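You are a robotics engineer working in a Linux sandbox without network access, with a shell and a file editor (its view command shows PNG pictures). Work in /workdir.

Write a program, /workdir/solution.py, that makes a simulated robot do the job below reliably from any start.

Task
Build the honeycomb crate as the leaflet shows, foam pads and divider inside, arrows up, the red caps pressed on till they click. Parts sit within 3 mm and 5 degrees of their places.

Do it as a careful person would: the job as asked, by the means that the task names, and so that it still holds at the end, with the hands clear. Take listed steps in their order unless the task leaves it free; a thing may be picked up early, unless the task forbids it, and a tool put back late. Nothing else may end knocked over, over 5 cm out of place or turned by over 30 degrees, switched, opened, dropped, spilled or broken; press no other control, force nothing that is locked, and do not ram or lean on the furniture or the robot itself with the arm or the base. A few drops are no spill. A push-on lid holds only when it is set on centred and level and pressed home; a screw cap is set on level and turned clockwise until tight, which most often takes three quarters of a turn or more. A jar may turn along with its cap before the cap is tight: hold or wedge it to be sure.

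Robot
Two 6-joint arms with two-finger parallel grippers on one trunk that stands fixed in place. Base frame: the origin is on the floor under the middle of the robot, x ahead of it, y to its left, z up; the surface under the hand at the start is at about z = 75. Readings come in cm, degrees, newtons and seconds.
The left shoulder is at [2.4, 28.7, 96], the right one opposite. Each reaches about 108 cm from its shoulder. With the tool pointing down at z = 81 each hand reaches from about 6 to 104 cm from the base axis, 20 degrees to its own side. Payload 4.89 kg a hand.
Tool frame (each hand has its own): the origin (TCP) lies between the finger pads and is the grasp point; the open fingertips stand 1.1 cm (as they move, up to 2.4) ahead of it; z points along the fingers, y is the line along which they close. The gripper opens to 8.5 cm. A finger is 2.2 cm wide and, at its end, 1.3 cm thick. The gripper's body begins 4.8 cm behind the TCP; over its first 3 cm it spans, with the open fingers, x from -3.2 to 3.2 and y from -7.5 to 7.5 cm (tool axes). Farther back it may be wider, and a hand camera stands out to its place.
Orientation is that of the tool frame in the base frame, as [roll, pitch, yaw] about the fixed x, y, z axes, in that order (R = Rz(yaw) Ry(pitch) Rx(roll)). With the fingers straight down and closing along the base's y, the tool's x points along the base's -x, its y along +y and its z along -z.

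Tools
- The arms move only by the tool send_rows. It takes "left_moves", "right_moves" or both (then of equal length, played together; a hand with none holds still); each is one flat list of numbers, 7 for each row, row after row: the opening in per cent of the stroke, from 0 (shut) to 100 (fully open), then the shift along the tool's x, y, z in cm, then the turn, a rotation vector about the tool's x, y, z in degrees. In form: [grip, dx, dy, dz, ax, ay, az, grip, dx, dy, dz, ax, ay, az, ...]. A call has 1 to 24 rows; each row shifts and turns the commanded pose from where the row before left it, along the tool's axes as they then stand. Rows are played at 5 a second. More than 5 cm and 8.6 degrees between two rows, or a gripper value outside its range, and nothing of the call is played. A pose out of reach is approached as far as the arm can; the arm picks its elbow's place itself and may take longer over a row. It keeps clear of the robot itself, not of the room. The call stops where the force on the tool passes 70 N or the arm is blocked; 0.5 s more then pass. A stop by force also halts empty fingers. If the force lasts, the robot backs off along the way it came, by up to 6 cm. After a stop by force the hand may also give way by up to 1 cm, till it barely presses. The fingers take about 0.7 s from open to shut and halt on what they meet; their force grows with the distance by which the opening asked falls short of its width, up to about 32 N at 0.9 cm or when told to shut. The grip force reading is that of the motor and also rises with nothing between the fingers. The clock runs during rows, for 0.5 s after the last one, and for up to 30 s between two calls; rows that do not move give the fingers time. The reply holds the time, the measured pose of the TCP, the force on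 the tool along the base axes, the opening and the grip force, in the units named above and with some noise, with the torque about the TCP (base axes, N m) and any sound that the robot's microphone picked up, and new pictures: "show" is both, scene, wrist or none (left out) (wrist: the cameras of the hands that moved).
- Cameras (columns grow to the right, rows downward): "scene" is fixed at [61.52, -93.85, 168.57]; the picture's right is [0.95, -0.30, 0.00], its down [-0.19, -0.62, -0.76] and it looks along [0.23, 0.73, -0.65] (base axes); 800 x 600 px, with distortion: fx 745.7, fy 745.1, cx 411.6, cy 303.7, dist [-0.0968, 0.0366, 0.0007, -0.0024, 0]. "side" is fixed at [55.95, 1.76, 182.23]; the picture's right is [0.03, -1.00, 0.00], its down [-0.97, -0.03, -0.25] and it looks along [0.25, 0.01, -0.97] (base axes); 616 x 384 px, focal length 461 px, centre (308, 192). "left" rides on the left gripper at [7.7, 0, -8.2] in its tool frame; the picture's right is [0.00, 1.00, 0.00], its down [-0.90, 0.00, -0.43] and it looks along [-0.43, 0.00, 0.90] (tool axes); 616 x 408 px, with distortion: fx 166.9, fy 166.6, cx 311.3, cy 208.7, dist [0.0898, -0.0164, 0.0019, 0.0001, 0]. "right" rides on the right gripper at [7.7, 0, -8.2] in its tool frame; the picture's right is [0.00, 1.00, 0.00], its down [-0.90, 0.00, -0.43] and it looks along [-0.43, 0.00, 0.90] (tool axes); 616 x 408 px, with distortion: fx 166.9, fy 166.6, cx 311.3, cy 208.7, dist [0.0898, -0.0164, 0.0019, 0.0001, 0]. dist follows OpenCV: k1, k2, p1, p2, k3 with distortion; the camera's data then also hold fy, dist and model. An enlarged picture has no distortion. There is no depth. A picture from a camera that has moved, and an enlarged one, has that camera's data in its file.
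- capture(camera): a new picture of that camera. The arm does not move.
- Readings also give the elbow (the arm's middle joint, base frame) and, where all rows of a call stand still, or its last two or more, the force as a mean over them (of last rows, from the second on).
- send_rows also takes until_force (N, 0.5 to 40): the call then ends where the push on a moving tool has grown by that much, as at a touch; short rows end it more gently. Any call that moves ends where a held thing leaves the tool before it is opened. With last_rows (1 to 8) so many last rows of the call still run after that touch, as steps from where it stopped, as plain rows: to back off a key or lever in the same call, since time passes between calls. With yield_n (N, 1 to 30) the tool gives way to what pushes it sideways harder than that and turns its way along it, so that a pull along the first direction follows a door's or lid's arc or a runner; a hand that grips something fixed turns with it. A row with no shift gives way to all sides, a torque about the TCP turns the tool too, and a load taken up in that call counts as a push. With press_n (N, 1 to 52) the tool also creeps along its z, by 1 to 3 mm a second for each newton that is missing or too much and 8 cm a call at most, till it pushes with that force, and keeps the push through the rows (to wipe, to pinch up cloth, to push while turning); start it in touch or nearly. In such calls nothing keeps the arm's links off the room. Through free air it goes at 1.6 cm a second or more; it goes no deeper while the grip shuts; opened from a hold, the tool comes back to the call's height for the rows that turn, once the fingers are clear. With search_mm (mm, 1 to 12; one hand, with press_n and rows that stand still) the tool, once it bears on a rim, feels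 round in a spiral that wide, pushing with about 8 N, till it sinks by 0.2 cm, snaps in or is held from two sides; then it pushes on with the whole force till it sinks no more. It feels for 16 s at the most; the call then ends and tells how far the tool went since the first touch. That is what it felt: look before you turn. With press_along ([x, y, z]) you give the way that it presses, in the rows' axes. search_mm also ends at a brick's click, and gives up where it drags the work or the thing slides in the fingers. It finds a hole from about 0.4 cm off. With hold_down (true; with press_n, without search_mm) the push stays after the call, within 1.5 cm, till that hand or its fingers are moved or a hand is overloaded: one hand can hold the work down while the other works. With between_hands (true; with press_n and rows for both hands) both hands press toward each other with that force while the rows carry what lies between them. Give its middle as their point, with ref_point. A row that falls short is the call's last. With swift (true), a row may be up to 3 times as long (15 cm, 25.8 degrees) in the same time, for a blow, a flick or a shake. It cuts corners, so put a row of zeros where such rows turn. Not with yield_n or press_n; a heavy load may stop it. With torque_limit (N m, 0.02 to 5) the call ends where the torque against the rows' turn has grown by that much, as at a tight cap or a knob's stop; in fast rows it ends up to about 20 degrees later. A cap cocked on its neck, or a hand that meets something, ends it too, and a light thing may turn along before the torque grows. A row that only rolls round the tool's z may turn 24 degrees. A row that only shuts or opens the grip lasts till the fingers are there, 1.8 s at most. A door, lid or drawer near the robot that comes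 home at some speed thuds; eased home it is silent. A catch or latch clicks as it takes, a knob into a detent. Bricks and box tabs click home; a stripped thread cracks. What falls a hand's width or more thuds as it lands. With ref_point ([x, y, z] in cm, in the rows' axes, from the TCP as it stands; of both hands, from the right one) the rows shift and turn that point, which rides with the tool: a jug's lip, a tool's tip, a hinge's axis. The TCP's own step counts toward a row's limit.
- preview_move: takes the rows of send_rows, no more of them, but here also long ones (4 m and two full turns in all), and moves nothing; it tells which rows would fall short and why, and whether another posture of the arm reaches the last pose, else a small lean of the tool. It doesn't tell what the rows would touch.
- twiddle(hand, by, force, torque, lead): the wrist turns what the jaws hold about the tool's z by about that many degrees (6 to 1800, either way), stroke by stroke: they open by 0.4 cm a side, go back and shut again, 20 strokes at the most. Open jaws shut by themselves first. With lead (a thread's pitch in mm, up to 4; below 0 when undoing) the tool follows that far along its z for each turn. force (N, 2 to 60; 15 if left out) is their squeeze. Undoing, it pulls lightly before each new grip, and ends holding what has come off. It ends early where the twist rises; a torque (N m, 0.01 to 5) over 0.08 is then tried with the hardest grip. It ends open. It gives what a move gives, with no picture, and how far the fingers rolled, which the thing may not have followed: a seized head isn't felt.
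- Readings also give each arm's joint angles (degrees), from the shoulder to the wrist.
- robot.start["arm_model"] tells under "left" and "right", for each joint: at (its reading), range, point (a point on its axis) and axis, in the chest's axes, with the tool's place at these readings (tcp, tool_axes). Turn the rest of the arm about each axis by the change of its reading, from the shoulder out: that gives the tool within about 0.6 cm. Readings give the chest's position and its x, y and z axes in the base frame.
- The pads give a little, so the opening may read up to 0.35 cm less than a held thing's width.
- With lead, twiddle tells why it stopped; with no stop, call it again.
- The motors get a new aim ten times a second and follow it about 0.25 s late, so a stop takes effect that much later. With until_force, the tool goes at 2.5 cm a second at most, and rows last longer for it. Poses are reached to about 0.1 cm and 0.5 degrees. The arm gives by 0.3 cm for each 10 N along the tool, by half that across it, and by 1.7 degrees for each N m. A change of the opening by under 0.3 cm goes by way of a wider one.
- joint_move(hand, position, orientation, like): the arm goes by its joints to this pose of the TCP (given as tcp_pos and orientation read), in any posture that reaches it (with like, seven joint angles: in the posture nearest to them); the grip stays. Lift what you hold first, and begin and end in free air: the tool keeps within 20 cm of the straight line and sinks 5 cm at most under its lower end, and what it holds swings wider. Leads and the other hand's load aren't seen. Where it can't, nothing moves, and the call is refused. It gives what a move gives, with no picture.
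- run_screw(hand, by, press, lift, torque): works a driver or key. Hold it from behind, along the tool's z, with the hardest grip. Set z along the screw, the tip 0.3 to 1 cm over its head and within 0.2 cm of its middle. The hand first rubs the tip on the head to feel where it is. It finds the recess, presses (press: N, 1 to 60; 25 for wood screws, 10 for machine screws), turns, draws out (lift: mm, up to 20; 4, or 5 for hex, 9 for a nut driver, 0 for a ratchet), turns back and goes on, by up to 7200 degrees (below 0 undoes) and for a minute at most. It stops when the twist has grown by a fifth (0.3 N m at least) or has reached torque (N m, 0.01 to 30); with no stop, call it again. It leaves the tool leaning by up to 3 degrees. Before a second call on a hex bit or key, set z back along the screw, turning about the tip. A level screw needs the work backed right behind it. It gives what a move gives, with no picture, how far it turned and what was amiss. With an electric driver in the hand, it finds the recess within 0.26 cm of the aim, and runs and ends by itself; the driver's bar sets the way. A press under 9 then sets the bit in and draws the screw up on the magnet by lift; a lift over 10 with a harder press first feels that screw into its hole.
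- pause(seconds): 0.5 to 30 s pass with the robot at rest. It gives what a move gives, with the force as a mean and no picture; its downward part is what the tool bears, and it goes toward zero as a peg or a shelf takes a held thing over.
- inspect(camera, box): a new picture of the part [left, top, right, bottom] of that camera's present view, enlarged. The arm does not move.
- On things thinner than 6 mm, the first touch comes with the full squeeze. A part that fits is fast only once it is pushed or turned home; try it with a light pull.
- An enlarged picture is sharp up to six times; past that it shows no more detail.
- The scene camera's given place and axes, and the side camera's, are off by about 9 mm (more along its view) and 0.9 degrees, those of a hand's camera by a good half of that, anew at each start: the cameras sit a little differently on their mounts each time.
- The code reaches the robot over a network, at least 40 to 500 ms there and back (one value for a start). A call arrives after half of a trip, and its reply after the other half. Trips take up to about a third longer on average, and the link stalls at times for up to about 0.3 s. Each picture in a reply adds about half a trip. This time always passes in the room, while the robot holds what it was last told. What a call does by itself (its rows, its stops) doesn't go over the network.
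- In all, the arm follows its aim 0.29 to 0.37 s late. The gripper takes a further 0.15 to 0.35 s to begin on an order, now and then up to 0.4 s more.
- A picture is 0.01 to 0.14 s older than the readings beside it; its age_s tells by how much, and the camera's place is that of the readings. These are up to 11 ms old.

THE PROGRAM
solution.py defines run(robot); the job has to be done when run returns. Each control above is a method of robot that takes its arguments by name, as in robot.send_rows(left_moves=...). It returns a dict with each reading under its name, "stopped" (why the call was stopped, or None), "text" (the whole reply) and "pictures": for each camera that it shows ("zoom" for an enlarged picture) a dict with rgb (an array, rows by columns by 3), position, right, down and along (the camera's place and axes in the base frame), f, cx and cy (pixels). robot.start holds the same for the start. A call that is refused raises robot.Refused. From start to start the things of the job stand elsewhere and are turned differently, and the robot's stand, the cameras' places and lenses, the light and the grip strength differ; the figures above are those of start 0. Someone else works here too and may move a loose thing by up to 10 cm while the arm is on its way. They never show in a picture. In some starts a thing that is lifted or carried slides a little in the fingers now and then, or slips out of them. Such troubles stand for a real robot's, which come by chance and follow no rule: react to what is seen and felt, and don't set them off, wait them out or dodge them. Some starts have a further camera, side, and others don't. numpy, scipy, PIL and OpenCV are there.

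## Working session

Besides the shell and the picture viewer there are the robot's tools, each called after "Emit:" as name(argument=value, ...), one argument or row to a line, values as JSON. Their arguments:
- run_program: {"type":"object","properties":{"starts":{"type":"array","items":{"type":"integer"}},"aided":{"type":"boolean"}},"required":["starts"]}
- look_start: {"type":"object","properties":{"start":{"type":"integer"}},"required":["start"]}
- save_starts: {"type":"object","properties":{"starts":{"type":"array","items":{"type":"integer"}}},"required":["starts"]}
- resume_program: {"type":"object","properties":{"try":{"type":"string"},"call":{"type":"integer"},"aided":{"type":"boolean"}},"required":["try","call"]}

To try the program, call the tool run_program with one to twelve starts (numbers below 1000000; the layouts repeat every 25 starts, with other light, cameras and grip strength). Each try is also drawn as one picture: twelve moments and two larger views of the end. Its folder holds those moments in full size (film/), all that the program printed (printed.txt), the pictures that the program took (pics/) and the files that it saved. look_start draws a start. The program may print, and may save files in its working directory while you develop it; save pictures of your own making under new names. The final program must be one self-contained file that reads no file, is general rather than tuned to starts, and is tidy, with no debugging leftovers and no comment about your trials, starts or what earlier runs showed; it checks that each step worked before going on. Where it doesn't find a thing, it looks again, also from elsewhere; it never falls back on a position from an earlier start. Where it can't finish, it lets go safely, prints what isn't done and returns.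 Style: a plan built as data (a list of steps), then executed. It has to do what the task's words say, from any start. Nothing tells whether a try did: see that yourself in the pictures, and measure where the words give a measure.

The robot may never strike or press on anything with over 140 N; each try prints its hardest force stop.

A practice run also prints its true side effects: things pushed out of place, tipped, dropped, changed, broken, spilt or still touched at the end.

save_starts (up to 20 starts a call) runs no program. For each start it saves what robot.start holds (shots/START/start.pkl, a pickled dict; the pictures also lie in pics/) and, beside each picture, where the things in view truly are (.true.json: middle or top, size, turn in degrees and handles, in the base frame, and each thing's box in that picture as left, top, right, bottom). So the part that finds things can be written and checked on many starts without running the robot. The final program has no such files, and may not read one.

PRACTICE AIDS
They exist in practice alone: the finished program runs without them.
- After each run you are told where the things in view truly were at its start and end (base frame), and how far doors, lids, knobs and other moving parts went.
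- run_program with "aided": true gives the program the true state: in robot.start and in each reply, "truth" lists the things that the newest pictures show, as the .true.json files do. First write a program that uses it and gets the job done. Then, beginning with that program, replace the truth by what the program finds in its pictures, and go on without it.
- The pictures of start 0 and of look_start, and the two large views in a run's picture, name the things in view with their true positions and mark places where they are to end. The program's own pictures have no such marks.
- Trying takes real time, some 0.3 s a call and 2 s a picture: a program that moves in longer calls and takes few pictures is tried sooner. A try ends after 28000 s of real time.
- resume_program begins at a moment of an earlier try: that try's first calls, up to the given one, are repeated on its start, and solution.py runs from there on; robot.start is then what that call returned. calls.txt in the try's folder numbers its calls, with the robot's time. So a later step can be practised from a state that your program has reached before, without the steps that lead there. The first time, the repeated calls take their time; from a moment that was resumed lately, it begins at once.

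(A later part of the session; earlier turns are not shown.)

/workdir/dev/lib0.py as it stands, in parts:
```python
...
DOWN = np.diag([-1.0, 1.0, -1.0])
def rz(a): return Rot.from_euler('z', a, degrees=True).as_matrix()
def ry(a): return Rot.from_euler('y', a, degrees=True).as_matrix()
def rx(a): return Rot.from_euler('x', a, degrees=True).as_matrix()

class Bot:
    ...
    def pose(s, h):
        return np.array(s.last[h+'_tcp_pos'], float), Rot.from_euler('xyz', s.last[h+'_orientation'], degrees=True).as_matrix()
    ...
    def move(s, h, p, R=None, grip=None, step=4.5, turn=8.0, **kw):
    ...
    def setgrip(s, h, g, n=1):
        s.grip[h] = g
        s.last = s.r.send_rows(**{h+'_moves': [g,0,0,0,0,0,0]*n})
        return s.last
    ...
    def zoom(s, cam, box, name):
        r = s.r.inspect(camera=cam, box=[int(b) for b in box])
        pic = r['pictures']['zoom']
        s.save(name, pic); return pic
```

View /workdir/pics/m_side.png

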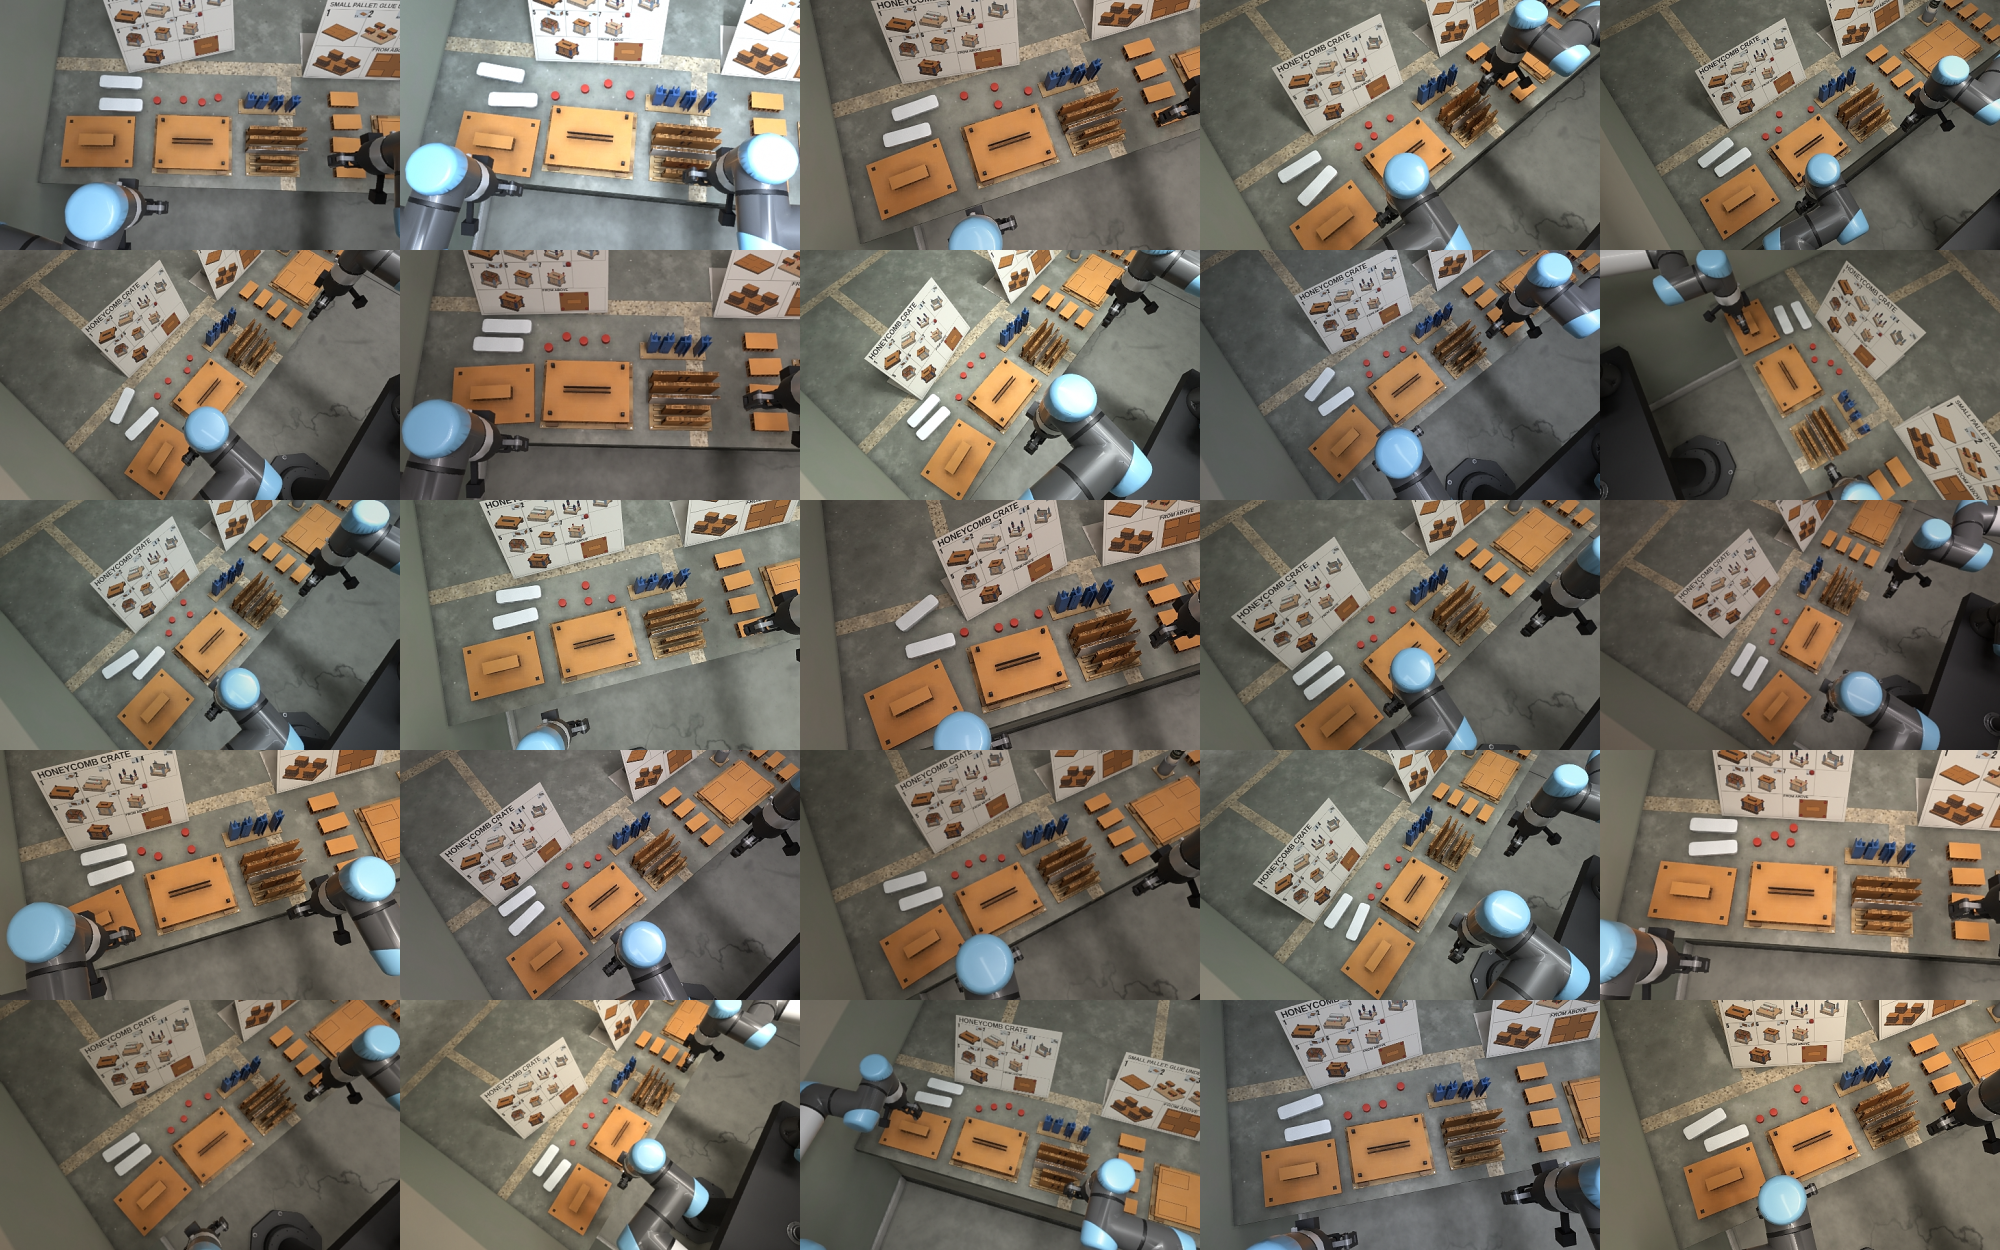

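View /workdir/pics/m_right.png

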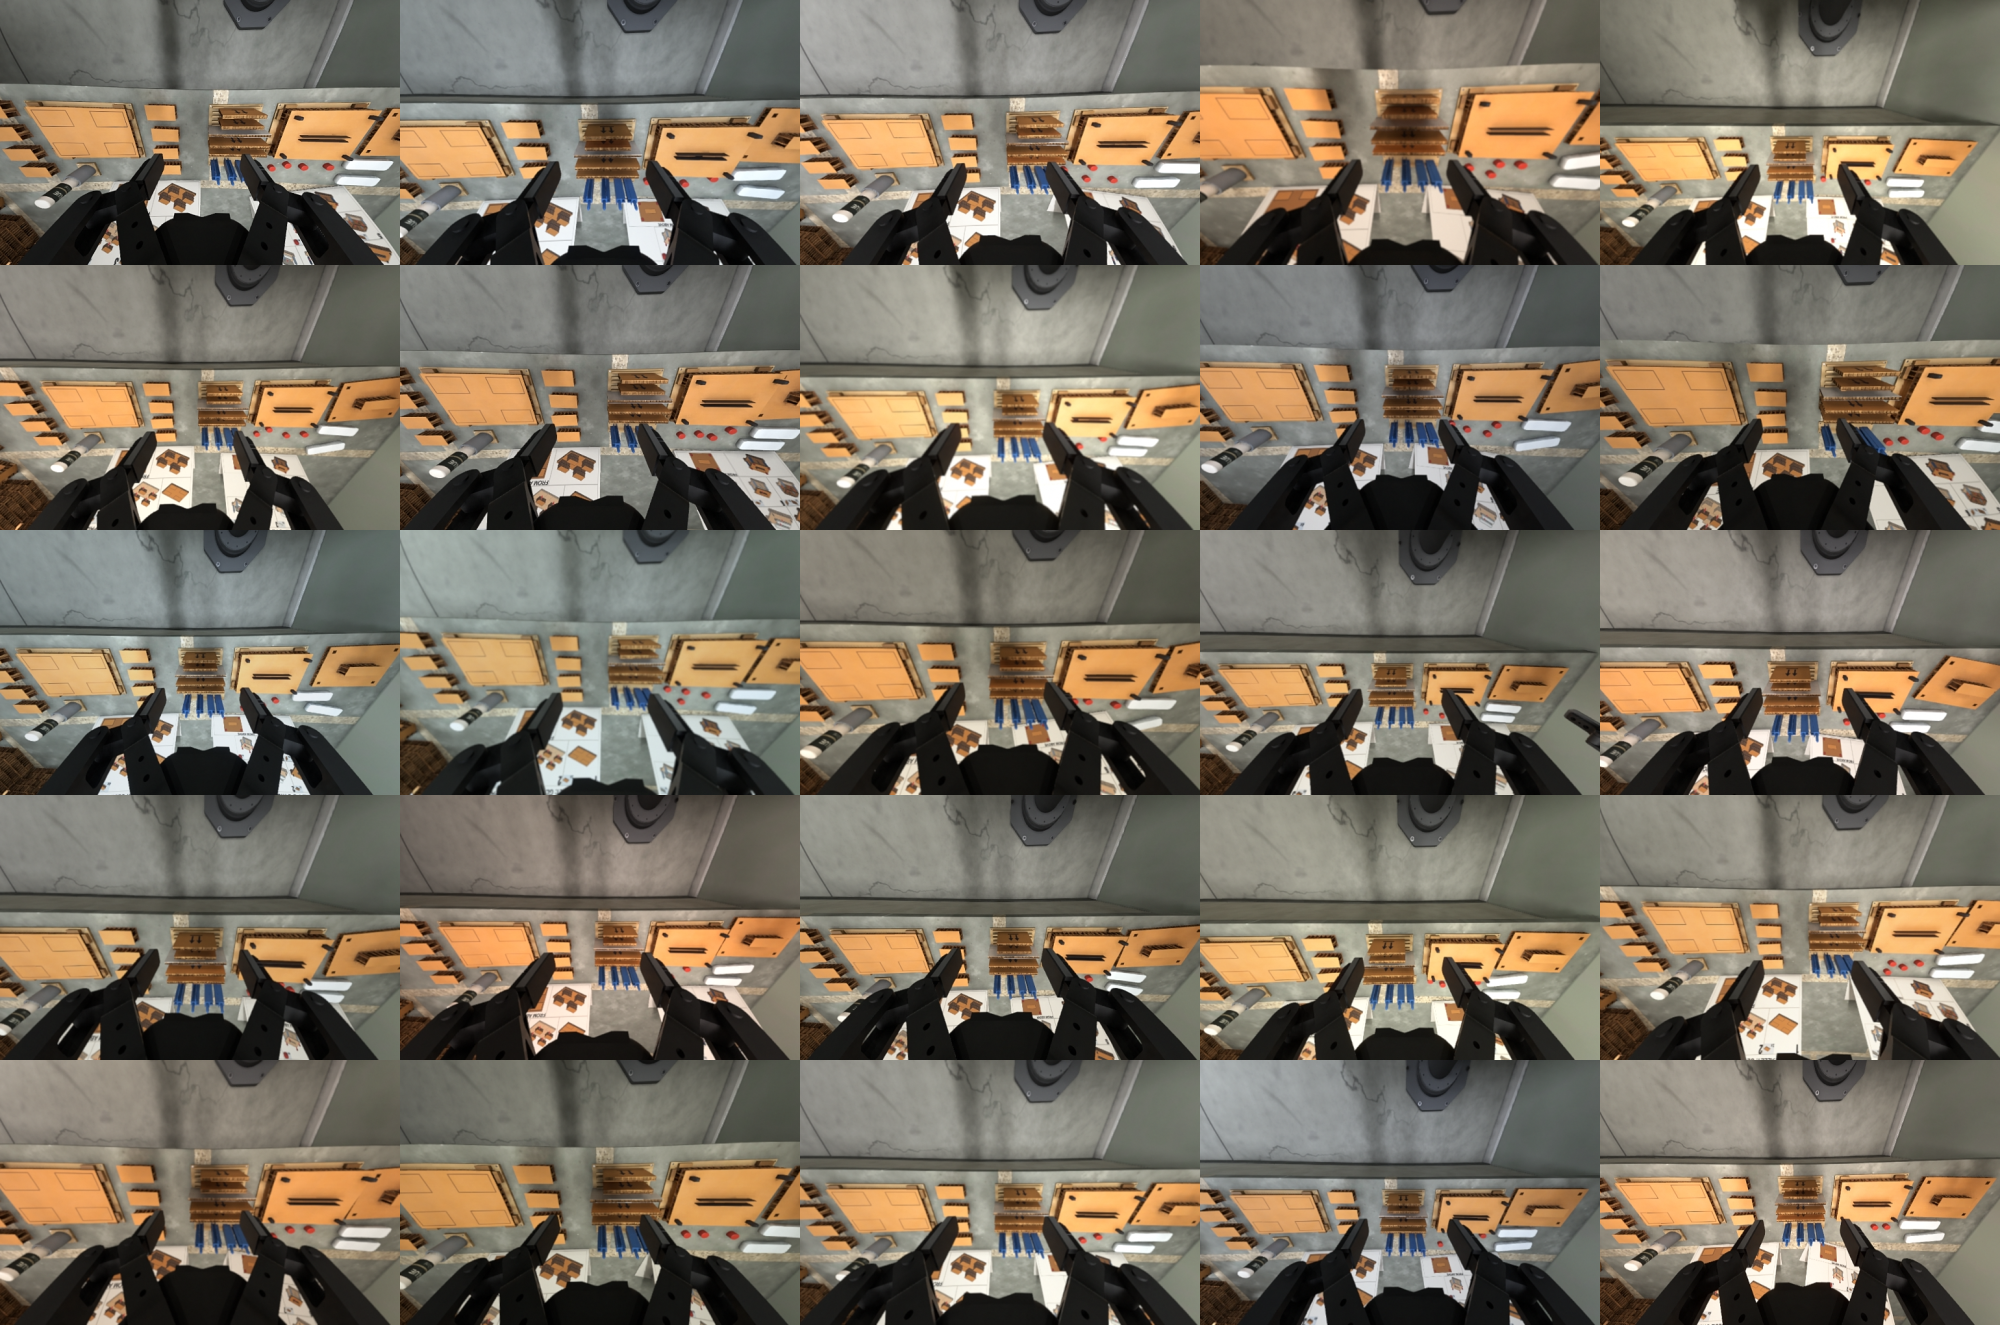

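```bash
cd /workdir; cat > dev/kin.py <<'E'
import pickle, numpy as np
from scipy.spatial.transform import Rotation as Rot
import sys; sys.path.insert(0,'dev')
from lib0 import *
class Arm:
    def __init__(s, start, h):
        m = start['arm_model'][h]
        idx=[0,1,3,4,5,6]
        s.q0=np.array(m['at'])[idx]; s.rng=np.array(m['range'])[idx]
        c=np.array(start['chest position'])
        s.pt=np.array(m['point'])[idx]+c; s.ax=np.array(m['axis'])[idx]; s.ax/=np.linalg.norm(s.ax,axis=1)[:,None]
        s.p0=np.array(m['tcp'])+c; s.R0=np.array(m['tool_axes']).T
    def fk(s,q):
        R=np.eye(3); t=np.zeros(3); pts=[];axs=[]
        for i in range(6):
            pts.append(R@s.pt[i]+t); axs.append(R@s.ax[i])
            Q=Rot.from_rotvec(s.ax[i]*(q[i]-s.q0[i]),degrees=True).as_matrix()
            t=t+R@(s.pt[i]-Q@s.pt[i]); R=R@Q
        return R@s.p0+t,R@s.R0,np.array(pts),np.array(axs)
    def ik(s,p,R,q=None):
        q=(s.q0 if q is None else q).copy()
        for it in range(80):
            p1,R1,pts,axs=s.fk(q)
            e=np.r_[p-p1,30*Rot.from_matrix(R@R1.T).as_rotvec()]
            if np.linalg.norm(e)<0.01: break
            J=np.vstack([np.cross(axs,p1-pts).T,30*axs.T])
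            d=np.degrees(np.linalg.solve(J.T@J+4*np.eye(6),J.T@e))
            d*=min(1,15/np.abs(d).max())
            q=np.clip(q+d,s.rng[:,0],s.rng[:,1])
        return q,np.linalg.norm(e)
if __name__=='__main__':
    np.set_printoptions(precision=2,suppress=True,linewidth=150)
    for st in (0,1,2):
        d=pickle.load(open(f'shots/{st}/start.pkl','rb'))
        for h in ('left','right'):
            a=Arm(d,h)
            p,R,pts,axs=a.fk(np.array([0,0,90,90,90,0.]))
            print(st,h,p,'\n',pts.tolist() if 0 else pts.ravel(),'\n',axs.ravel())
    d=pickle.load(open(f'shots/0/start.pkl','rb'))
    a=Arm(d,'right')
    print(a.fk(np.array([2.6, 68.5, 1.7, 70.2, 89.9, 2.6]))[0], [91.72, -24.6, 100.69])
    def t(name,p,R):
        q,e=a.ik(np.array(p,float),R); print(name,p,q,round(e,2))
    for tilt in (0,10,20,30,40):
        print('tilt',tilt)
        for nm,p in (('post1',(90,-15.5,86)),('post1 up',(90,-15.5,96)),('far left',(82.2,15.5,94)),('near left',(67.8,15.5,94))):
            t(nm+' tx',p,rx(tilt)@rz(90)@DOWN)
            t(nm+' ty',p,ry(-tilt)@DOWN)
        t('long far',(82.2,5,100),rx(tilt)@rz(90)@DOWN)
        t('short left',(75,15.5,100),ry(-tilt)@DOWN)
E
python3 dev/kin.py
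cat dev/lib0.py > solution.py; cat >> solution.py <<'E'

CAMP = np.array([7.7,0,-8.2])
def boxof(b, h, pts, pic, margin=6):
    p,R = b.pose(h)
    c = p + R@CAMP
    A = (R @ np.array([[0,1,0],[-0.9029,0,-0.43],[-0.43,0,0.9029]]).T).T
    q = (np.array(pts)-c)@A.T
    uv,_ = cv2.projectPoints(q, np.zeros(3), np.zeros(3), np.array([[pic['f'],0,pic['cx']],[0,pic['fy'],pic['cy']],[0,0,1]]), pic['dist'])
    uv = uv[:,0]
    lo = np.maximum(uv.min(0)-margin,0); hi=np.minimum(uv.max(0)+margin,[616,408])
    return [lo[0],lo[1],hi[0],hi[1]]

def run(robot):
    b = Bot(robot)
    deck = [[75+sx*10,5+sy*13.5,80] for sx in (-1,1) for sy in (-1,1)]
    for h,o,park in (('left','right',[55,-45,110]),('right','left',[55,45,110])):
        pic = robot.start['pictures'][h]
        b.move(o, park, DOWN)
        sg = 1 if h=='left' else -1
        views = [([78,5,98],0,0,0),([74,10*sg+5,98],-sg*90,0,0),([76,5-3*sg,98],sg*70,0,0),([70,5,96],0,15,0),([70,5+10*sg,96],-sg*45,10,0),([68,5+4*sg,104],-sg*30,-10,0)]
        if h=='right':
            views = [([76,0,98],0,0,0),([72,5,98],90,0,0),([74,0,98],-70,0,0),([70,5,96],0,15,0),([70,-5,96],45,10,0),([68,1,104],30,-10,0)]
        else:
            views = [([78,5,98],0,0,0),([74,5,98],-90,0,0),([76,5,98],70,0,0),([70,5,96],0,15,0),([70,15,96],-45,10,0),([68,9,104],-30,-10,0)]
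        for i,(p,yaw,tilt,_) in enumerate(views):
            R = rz(yaw)@ry(-tilt)@DOWN
            b.move(h,p,R)
            e1 = b.pose(h)[0]-p
            b.setgrip(h,100,2)
            e2 = b.pose(h)[0]-p
            print(h,i,e1.round(2),e2.round(2),Rot.from_matrix(b.pose(h)[1]@R.T).as_rotvec(degrees=True).round(2))
            b.zoom(h, boxof(b,h,deck,pic), f'cal_{h}{i}')
        b.move(h,[65,-sg*-15,105],DOWN)
E
```

```text
0 left [ 55.21  28.58 114.27] 
 [  6.01  41.99  95.98   6.01  28.19  95.98   6.01  41.29 138.48  45.21  41.29 138.48  45.21  28.59 138.48  55.21  28.59 128.48] 
 [ 0.  0. -1.  0.  1.  0.  0.  1. -0. -0. -1.  0.  1. -0.  0. -0.  0.  1.]
0 right [ 55.21 -28.61 114.28] 
 [  6.01 -42.01  95.98   6.01 -28.21  95.98   6.01 -41.31 138.48  45.21 -41.31 138.48  45.21 -28.61 138.48  55.21 -28.61 128.48] 
 [ 0.  0.  1.  0.  1.  0.  0.  1. -0. -0. -1. -0. -1.  0. -0.  0. -0. -1.]
1 left [ 55.19  28.6  114.29] 
 [  5.99  42.    96.     5.99  28.2   96.     5.99  41.3  138.5   45.19  41.29 138.5   45.19  28.59 138.5   55.19  28.6  128.5 ] 
 [ 0.  0. -1.  0.  1.  0.  0.  1. -0. -0. -1. -0.  1. -0. -0.  0. -0.  1.]
1 right [ 55.19 -28.6  114.29] 
 [  5.99 -42.    96.     5.99 -28.2   96.     6.   -41.3  138.5   45.19 -41.3  138.5   45.19 -28.6  138.5   55.19 -28.6  128.5 ] 
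 [ 0.  0.  1.  0.  1.  0.  0.  1. -0. -0. -1.  0. -1.  0.  0. -0. -0. -1.]
2 left [ 55.2   28.6  114.31] 
 [  6.    42.    96.02   6.    28.2   96.02   6.01  41.3  138.52  45.2   41.3  138.52  45.21  28.6  138.52  55.2   28.6  128.52] 
 [ 0.  0. -1.  0.  1.  0.  0.  1. -0. -0. -1. -0.  1. -0. -0. -0.  0.  1.]
2 right [ 55.2  -28.6  114.33] 
 [  6.   -42.    96.02   6.   -28.2   96.02   6.   -41.3  138.52  45.2  -41.3  138.53  45.19 -28.6  138.53  55.2  -28.6  128.53] 
 [ 0.  0.  1. -0.  1.  0. -0.  1.  0.  0. -1. -0. -1. -0. -0.  0.  0. -1.]
[ 91.73 -24.66 100.63] [91.72, -24.6, 100.69]
tilt 0
post1 tx (90, -15.5, 86) [  8.77  63.72  33.01  96.74  89.99 -81.24] 0.01
post1 ty (90, -15.5, 86) [ 8.76 63.74 32.97 96.72 89.99  8.76] 0.0
post1 up tx (90, -15.5, 96) [  8.77  64.2   17.4   81.61  89.99 -81.24] 0.0
post1 up ty (90, -15.5, 96) [ 8.77 64.22 17.36 81.59 89.99  8.76] 0.0
far left tx (82.2, 15.5, 94) [ 28.64  83.78   2.    66.25  89.48 -61.24] 22.83
far left ty (82.2, 15.5, 94) [28.64 83.78  2.   66.24 89.48 28.76] 22.84
near left tx (67.8, 15.5, 94) [ 33.81  53.7   40.6   94.3   89.99 -56.19] 0.0
near left ty (67.8, 15.5, 94) [33.81 53.71 40.59 94.29 89.99 33.81] 0.0
long far (82.2, 5, 100) [ 22.94  73.03   2.    68.09  89.81 -67.05] 8.19
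short left (75, 15.5, 100) [31.09 73.6   2.   67.66 89.78 31.11] 9.35
tilt 10
post1 tx (90, -15.5, 86) [  6.    61.21  38.78 101.06  80.05 -83.9 ] 0.01
post1 ty (90, -15.5, 86) [  9.21  56.8   49.7  116.37  91.58   9.07] 0.0
post1 up tx (90, -15.5, 96) [  6.    59.78  26.89  87.73  80.05 -83.9 ] 0.0
post1 up ty (90, -15.5, 96) [  9.21  53.32  41.44 104.63  91.58   9.07] 0.0
far left tx (82.2, 15.5, 94) [ 26.5   80.54   2.    76.01  80.73 -62.77] 13.59
far left ty (82.2, 15.5, 94) [30.12 79.42  2.   82.01 94.79 29.62] 10.2
near left tx (67.8, 15.5, 94) [ 31.33  48.81  51.56 105.6   81.46 -58.28] 0.0
near left ty (67.8, 15.5, 94) [ 35.48  48.7   52.51 109.38  95.78  35.07] 0.0
long far (82.2, 5, 100) [ 20.51  63.6   14.13  81.27  80.63 -69.2 ] 0.01
short left (75, 15.5, 100) [32.69 60.1  22.28 90.82 95.37 32.3 ] 0.0
tilt 20
post1 tx (90, -15.5, 86) [  3.28  59.74  43.32 104.26  70.03 -86.51] 0.0
post1 ty (90, -15.5, 86) [  9.68  53.05  61.29 134.08  93.29   9.1 ] 0.0
post1 up tx (90, -15.5, 96) [  3.28  57.13  33.61  91.94  70.03 -86.51] 0.0
post1 up ty (90, -15.5, 96) [  9.68  47.93  55.47 123.14  93.29   9.11] 0.0
far left tx (82.2, 15.5, 94) [ 24.34  76.58   2.    85.21  71.78 -64.18] 2.43
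far left ty (82.2, 15.5, 94) [ 31.6   67.45  20.36 105.04 100.31  30.03] 0.01
near left tx (67.8, 15.5, 94) [ 28.78  45.5   60.42 115.86  72.55 -59.69] 0.0
near left ty (67.8, 15.5, 94) [ 37.24  45.66  61.74 123.56 101.94  35.53] 0.0
long far (82.2, 5, 100) [ 17.93  56.21  30.86  93.47  71.   -71.  ] 0.01
short left (75, 15.5, 100) [ 34.23  52.72  40.   109.47 101.08  32.59] 0.0
tilt 30
post1 tx (90, -15.5, 86) [  0.69  59.17  46.94 106.5   60.   -89.2 ] 0.0
post1 ty (90, -15.5, 86) [ 10.17  51.53  69.83 150.96  95.06   8.83] 0.0
post1 up tx (90, -15.5, 96) [  0.69  55.62  38.9   94.92  60.   -89.2 ] 0.0
post1 up ty (90, -15.5, 96) [ 10.17  45.12  65.73 140.45  95.06   8.83] 0.0
far left tx (82.2, 15.5, 94) [ 22.11  65.62  25.39 103.27  62.4  -64.87] 0.0
far left ty (82.2, 15.5, 94) [ 32.95  61.33  37.14 124.31 105.77  29.3 ] 0.0
near left tx (67.8, 15.5, 94) [ 26.25  43.59  67.76 125.68  63.35 -60.34] 0.0
near left ty (67.8, 15.5, 94) [ 39.02  44.32  69.   137.48 108.34  35.05] 0.0
long far (82.2, 5, 100) [ 15.42  52.5   41.03 102.26  61.18 -72.34] 0.0
short left (75, 15.5, 100) [ 35.77  49.17  51.18 125.45 106.99  31.96] 0.0
tilt 40
post1 tx (90, -15.5, 86) [ -1.67  59.42  49.66 107.68  50.01 -92.18] 0.0
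post1 ty (90, -15.5, 86) [ 10.65  51.92  75.85 167.28  96.82   8.2 ] 0.0
post1 up tx (90, -15.5, 96) [ -1.67  55.04  43.11  96.75  50.01 -92.18] 0.0
post1 up ty (90, -15.5, 96) [ 10.65  44.36  73.28 157.15  96.82   8.2 ] 0.0
far left tx (82.2, 15.5, 94) [ 19.98  62.18  36.66 114.85  52.83 -64.61] 0.0
far left ty (82.2, 15.5, 94) [ 34.26  59.39  46.55 140.69 111.2   27.55] 0.0
near left tx (67.8, 15.5, 94) [ 23.84  43.08  73.76 135.57  53.98 -60.02] 0.0
near left ty (67.8, 15.5, 94) [ 40.74  44.63  74.44 151.53 114.79  33.41] 0.01
long far (82.2, 5, 100) [ 13.08  50.55  48.72 110.02  51.23 -73.13] 0.0
short left (75, 15.5, 100) [ 37.27  47.92  59.09 140.75 112.9   30.24] 0.0
```

Emit:
run_program(
  starts=[0,3],
)

```text
start 0: the program ran to its end; ended at 66 s after 40 calls; force stops 0; side effects: none; picture: runs/006_start0/film.png
truly, at the start (base frame, cm): corner post middle [90.5, -16.0, 82.1], turned -90.0 degrees; corner post middle [90.5, -20.0, 82.1], turned 0.0 degrees; corner post middle [89.5, -25.0, 82.1], turned 90.0 degrees; corner post middle [89.5, -31.0, 82.1], turned 180.0 degrees; short wall middle [66.4, -24.5, 80.8], turned -90.0 degrees; short wall middle [69.7, -24.5, 80.8], turned -90.0 degrees; white divider middle [73.0, -24.5, 80.0], turned -90.0 degrees; long wall middle [76.3, -24.5, 80.8], turned -90.0 degrees; long wall middle [79.6, -24.5, 80.8], turned -90.0 degrees; foam pad middle [89.0, 31.0, 76.0], turned -90.0 degrees; foam pad middle [97.9, 31.8, 76.0], turned -91.0 degrees; crate lid middle [75.2, 37.7, 77.2], turned -89.0 degrees; corner cap middle [91.2, 17.8, 75.9], turned -25.0 degrees; corner cap middle [91.8, 8.1, 75.9], turned -12.0 degrees; corner cap middle [91.0, 1.1, 75.9], turned 27.0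 degrees; corner cap middle [93.0, -4.8, 75.9], turned 6.0 degrees
truly, at the end (base frame, cm): corner post middle [90.5, -16.0, 82.1], turned -90.0 degrees; corner post middle [90.5, -20.0, 82.1], turned 0.0 degrees; corner post middle [89.5, -25.0, 82.1], turned 90.0 degrees; corner post middle [89.5, -31.0, 82.1], turned 180.0 degrees; short wall middle [66.4, -24.5, 80.8], turned -90.0 degrees; short wall middle [69.7, -24.5, 80.8], turned -90.0 degrees; white divider middle [73.0, -24.5, 80.0], turned -90.0 degrees; long wall middle [76.3, -24.5, 80.8], turned -90.0 degrees; long wall middle [79.6, -24.5, 80.8], turned -90.0 degrees; foam pad middle [89.0, 31.0, 76.0], turned -90.0 degrees; foam pad middle [97.9, 31.8, 76.0], turned -91.0 degrees; crate lid middle [75.2, 37.7, 77.2], turned -89.0 degrees; corner cap middle [91.2, 17.8, 75.9], turned -25.0 degrees; corner cap middle [91.8, 8.1, 75.9], turned -12.0 degrees; corner cap middle [91.0, 1.1, 75.9], turned 27.0 degrees; corner cap middle [93.0, -4.8, 75.9], turned 6.0 degrees
left 0 [-0.25  0.1  -0.02] [-0.27  0.13 -0.07] [0. 0. 0.]
left 1 [ 0.17 -0.03  0.33] [ 0.18 -0.02  0.31] [-0.1 -0.   0.1]
left 2 [ 0.04 -0.04 -0.23] [ 0.04 -0.04 -0.23] [ 0.03  0.09 -0.2 ]
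left 3 [ 0.13 -0.07 -0.02] [ 0.13 -0.06 -0.01] [0.19 0.   0.15]
left 4 [-0.06  0.11 -0.05] [-0.05  0.11 -0.05] [-0.28 -0.28 -0.  ]
left 5 [ 0.14 -0.07 -0.12] [ 0.15 -0.07 -0.17] [ 0.24  0.21 -0.12]
STOP stopped in row 8 (left hand): the arm was blocked (forearm on something outside); the commanded pose is now the measured one
right 0 [-0.29  0.1  -0.28] [-0.24  0.05 -0.22] [-0.1 -0.1 -0. ]
right 1 [0.07 0.09 0.1 ] [0.07 0.08 0.11] [0.2 0.  0.1]
right 2 [ 0.06 -0.07  0.28] [ 0.06 -0.09  0.29] [ 0.13 -0.06  0.2 ]
right 3 [ 0.05  0.06 -0.18] [ 0.06  0.05 -0.2 ] [-0.29  0.1  -0.38]
right 4 [-0.14 -0.09 -0.08] [-0.12 -0.08 -0.08] [ 0.14 -0.14  0.2 ]
right 5 [ 0.15 -0.08  0.25] [ 0.16 -0.08  0.24] [ 0.09  0.05 -0.02]

start 3: the program ran to its end; ended at 55 s after 40 calls; force stops 0; side effects: none; picture: runs/006_start3/film.png
truly, at the start (base frame, cm): corner post middle [90.5, -16.0, 82.1], turned -90.0 degrees; corner post middle [90.5, -20.0, 82.1], turned 0.0 degrees; corner post middle [89.5, -25.0, 82.1], turned 90.0 degrees; corner post middle [89.5, -31.0, 82.1], turned 180.0 degrees; short wall middle [66.4, -24.5, 80.8], turned -90.0 degrees; short wall middle [69.7, -24.5, 80.8], turned -90.0 degrees; white divider middle [73.0, -24.5, 80.0], turned -90.0 degrees; long wall middle [76.3, -24.5, 80.8], turned -90.0 degrees; long wall middle [79.6, -24.5, 80.8], turned -90.0 degrees; foam pad middle [87.2, 35.3, 76.0], turned -78.0 degrees; foam pad middle [97.1, 36.6, 76.0], turned -93.0 degrees; crate lid middle [72.3, 37.4, 77.2], turned -90.0 degrees; corner cap middle [90.4, 15.6, 75.9], turned -29.0 degrees; corner cap middle [95.2, 7.3, 75.9], turned 7.0 degrees; corner cap middle [90.1, 8.5, 75.9], turned -20.0 degrees; corner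 cap middle [92.3, -1.1, 75.9], turned 2.0 degrees
truly, at the end (base frame, cm): corner post middle [90.5, -16.0, 82.1], turned -90.0 degrees; corner post middle [90.5, -20.0, 82.1], turned 0.0 degrees; corner post middle [89.5, -25.0, 82.1], turned 90.0 degrees; corner post middle [89.5, -31.0, 82.1], turned 180.0 degrees; short wall middle [66.4, -24.5, 80.8], turned -90.0 degrees; short wall middle [69.7, -24.5, 80.8], turned -90.0 degrees; white divider middle [73.0, -24.5, 80.0], turned -90.0 degrees; long wall middle [76.3, -24.5, 80.8], turned -90.0 degrees; long wall middle [79.6, -24.5, 80.8], turned -90.0 degrees; foam pad middle [87.2, 35.3, 76.0], turned -78.0 degrees; foam pad middle [97.1, 36.6, 76.0], turned -93.0 degrees; crate lid middle [72.3, 37.4, 77.2], turned -90.0 degrees; corner cap middle [90.4, 15.6, 75.9], turned -29.0 degrees; corner cap middle [95.2, 7.3, 75.9], turned 7.0 degrees; corner cap middle [90.1, 8.5, 75.9], turned -20.0 degrees; corner cap middle [92.3, -1.1, 75.9], turned 2.0 degrees
left 0 [-0.25 -0.02  0.08] [-0.24 -0.01  0.06] [-0. -0.  0.]
left 1 [ 0.15  0.05 -0.1 ] [ 0.16  0.05 -0.11] [-0.1  0.1  0.1]
left 2 [ 0.09 -0.08 -0.02] [ 0.07 -0.09  0.01] [ 0.25 -0.2  -0.3 ]
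left 3 [0.03 0.09 0.11] [0.03 0.09 0.08] [-0.1  -0.    0.07]
left 4 [-0.06 -0.18 -0.03] [-0.05 -0.18 -0.05] [0.   0.14 0.08]
left 5 [-0.06  0.19  0.21] [-0.06  0.2   0.22] [ 0.07 -0.27 -0.23]
STOP stopped in row 8 (left hand): the arm was blocked (forearm on something outside); the commanded pose is now the measured one
right 0 [-0.01 -0.01 -0.19] [-0.02  0.   -0.19] [ 0. -0. -0.]
right 1 [0.08 0.01 0.32] [0.08 0.03 0.31] [ 0.  -0.1  0. ]
right 2 [-0.12  0.04  0.03] [-0.12  0.04  0.02] [-0.03  0.09 -0.  ]
right 3 [ 0.01 -0.13 -0.01] [ 0.02 -0.17 -0.07] [ 0.1  -0.   -0.07]
right 4 [0.09 0.02 0.21] [0.1  0.04 0.2 ] [ 0.07  0.21 -0.07]
right 5 [-0.17 -0.16 -0.14] [-0.17 -0.16 -0.13] [-0.07 -0.27  0.13]
```

```bash
cd /workdir; python3 -c "
import pickle,sys
sys.path.insert(0,'dev')
from kin import *
np.set_printoptions(precision=2,suppress=True,linewidth=150)
for s in (0,3):
    d=pickle.load(open(f'runs/006_start{s}/cal_right0.pkl','rb'))
    print(d['state']['text'])
    a=Arm(pickle.load(open(f'shots/{s}/start.pkl','rb')),'left')
    print(a.fk(np.array(d['state']['left_joint angles'])[[0,1,3,4,5,6]])[2])
    print({k:v for k,v in d['pic'].items() if k!='rgb'}, d['pic']['rgb'].shape)
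"; cat runs/006_start0/calls.txt | tr '\n' ';'
cd runs/006_start0; python3 -c "
import cv2,numpy as np
ims=[cv2.imread(f'cal_{h}{i}.png') for h in ('left','right') for i in range(6)]
c=np.zeros((3*420,4*500,3),np.uint8)
for k,i in enumerate(ims):
    i=cv2.resize(i,None,fx=.8,fy=.8)[:420,:500]
    c[k//4*420:k//4*420+i.shape[0],k%4*500:k%4*500+i.shape[1]]=i
cv2.imwrite('m.png',c[:1200])
"
```

```text
clock: 39.0
left_tcp_pos: [55.79, 42.57, 109.85]
left_orientation: [-180.0, 0.3, 179.7]
left_ft_force: [0.0, 0.5, 0.6]
left_mean force: [-0.25, 0.01, 0.16]
left_moment: [0.02, 0.01, 0.0]
left_width: 8.53
left_gripper_force: 0.2
left_joint angles: [-16.4, -1.5, 0.0, 98.1, 96.9, 89.9, -16.6]
left_elbow: [5.37, 41.05, 138.52]
right_tcp_pos: [75.76, 0.05, 97.78]
right_orientation: [-179.9, 0.1, -180.0]
right_ft_force: [0.1, 0.0, 0.0]
right_mean force: [-0.08, -0.09, 0.34]
right_moment: [-0.01, -0.02, 0.03]
right_width: 8.51
right_gripper_force: 0.1
right_joint angles: [21.7, 47.4, 0.0, 46.7, 94.1, 90.2, 21.7]
right_elbow: [35.02, -29.69, 124.58]
right joints allow a turn about the tool's z of: [150.0, -190.0]
the left forearm leant on something, up to 15 N
chest position: [0.01, -0.05, 95.98]
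chest axes: [[1.0, 0.0, 0.0], [0.0, 1.0, 0.0005], [0.0, -0.0005, 1.0]]
stops so far: 1
[[  6.01  41.99  95.98]
 [  9.91  28.75  95.98]
 [  5.14  41.   138.47]
 [ 42.49  51.99 133.96]
 [ 46.08  39.82 133.96]
 [ 55.73  42.63 124.02]]
{'position': array([ 68.1 ,  -0.  , 105.95]), 'right': array([-0.,  1., -0.]), 'down': array([0.9 , 0.  , 0.43]), 'along': array([ 0.43, -0.  , -0.9 ]), 'f': 470.5, 'cx': 202.6, 'cy': 328.4, 'age_s': 0.021} (411, 616, 3)
clock: 34.0
left_tcp_pos: [55.64, 41.34, 109.66]
left_orientation: [-179.8, 0.1, 179.5]
left_ft_force: [-0.1, 0.2, 0.1]
left_mean force: [0.12, 0.14, 0.11]
left_moment: [-0.01, -0.04, 0.03]
left_width: 8.51
left_gripper_force: 0.1
left_joint angles: [-15.0, -1.6, 0.0, 98.3, 96.8, 89.7, -15.5]
left_elbow: [5.03, 40.92, 138.4]
right_tcp_pos: [75.98, 0.0, 97.81]
right_orientation: [180.0, 0.0, 180.0]
right_ft_force: [-0.2, -0.2, 0.2]
right_mean force: [0.15, 0.09, 0.07]
right_moment: [0.02, -0.03, 0.05]
right_width: 8.52
right_gripper_force: 0.2
right_joint angles: [21.5, 47.6, 0.0, 46.2, 93.9, 90.0, 21.5]
right_elbow: [35.08, -29.37, 124.71]
right joints allow a turn about the tool's z of: [150.0, -190.0]
chest position: [-0.02, -0.0, 95.99]
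chest axes: [[1.0, 0.0, 0.0], [0.0, 1.0, 0.0], [0.0, 0.0, 1.0]]
stops so far: 1
[[  5.98  42.    95.99]
 [  9.55  28.67  95.99]
 [  5.01  41.02 138.47]
 [ 42.62  51.09 133.9 ]
 [ 45.91  38.83 133.9 ]
 [ 55.6   41.37 123.92]]
{'position': array([ 68.35,  -0.01, 105.96]), 'right': array([0., 1., 0.]), 'down': array([ 0.9 , -0.  ,  0.43]), 'along': array([ 0.43,  0.  , -0.9 ]), 'f': 468.5, 'cx': 201.9, 'cy': 330.4, 'age_s': 0.1} (411, 616, 3)
1 1.7 s send_rows;2 4.1 s send_rows;3 5.4 s send_rows;4 5.7 s inspect;5 9.3 s send_rows;6 10.6 s send_rows;7 10.9 s inspect;8 16.2 s send_rows;9 17.6 s send_rows;10 17.9 s inspect;11 20.8 s send_rows;12 22.1 s send_rows;13 22.4 s inspect;14 24.7 s send_rows;15 26.0 s send_rows;16 26.3 s inspect;17 28.2 s send_rows;18 29.6 s send_rows;19 29.8 s inspect;20 31.7 s send_rows;21 34.4 s send_rows;22 37.7 s send_rows;23 39.0 s send_rows;24 39.3 s inspect;25 42.8 s send_rows;26 44.1 s send_rows;27 44.4 s inspect;28 49.7 s send_rows;29 51.0 s send_rows;30 51.4 s inspect;31 54.3 s send_rows;32 55.6 s send_rows;33 55.9 s inspect;34 58.2 s send_rows;35 59.6 s send_rows;36 59.9 s inspect;37 61.8 s send_rows;38 63.1 s send_rows;39 63.4 s inspect;40 66.2 s send_rows;
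```

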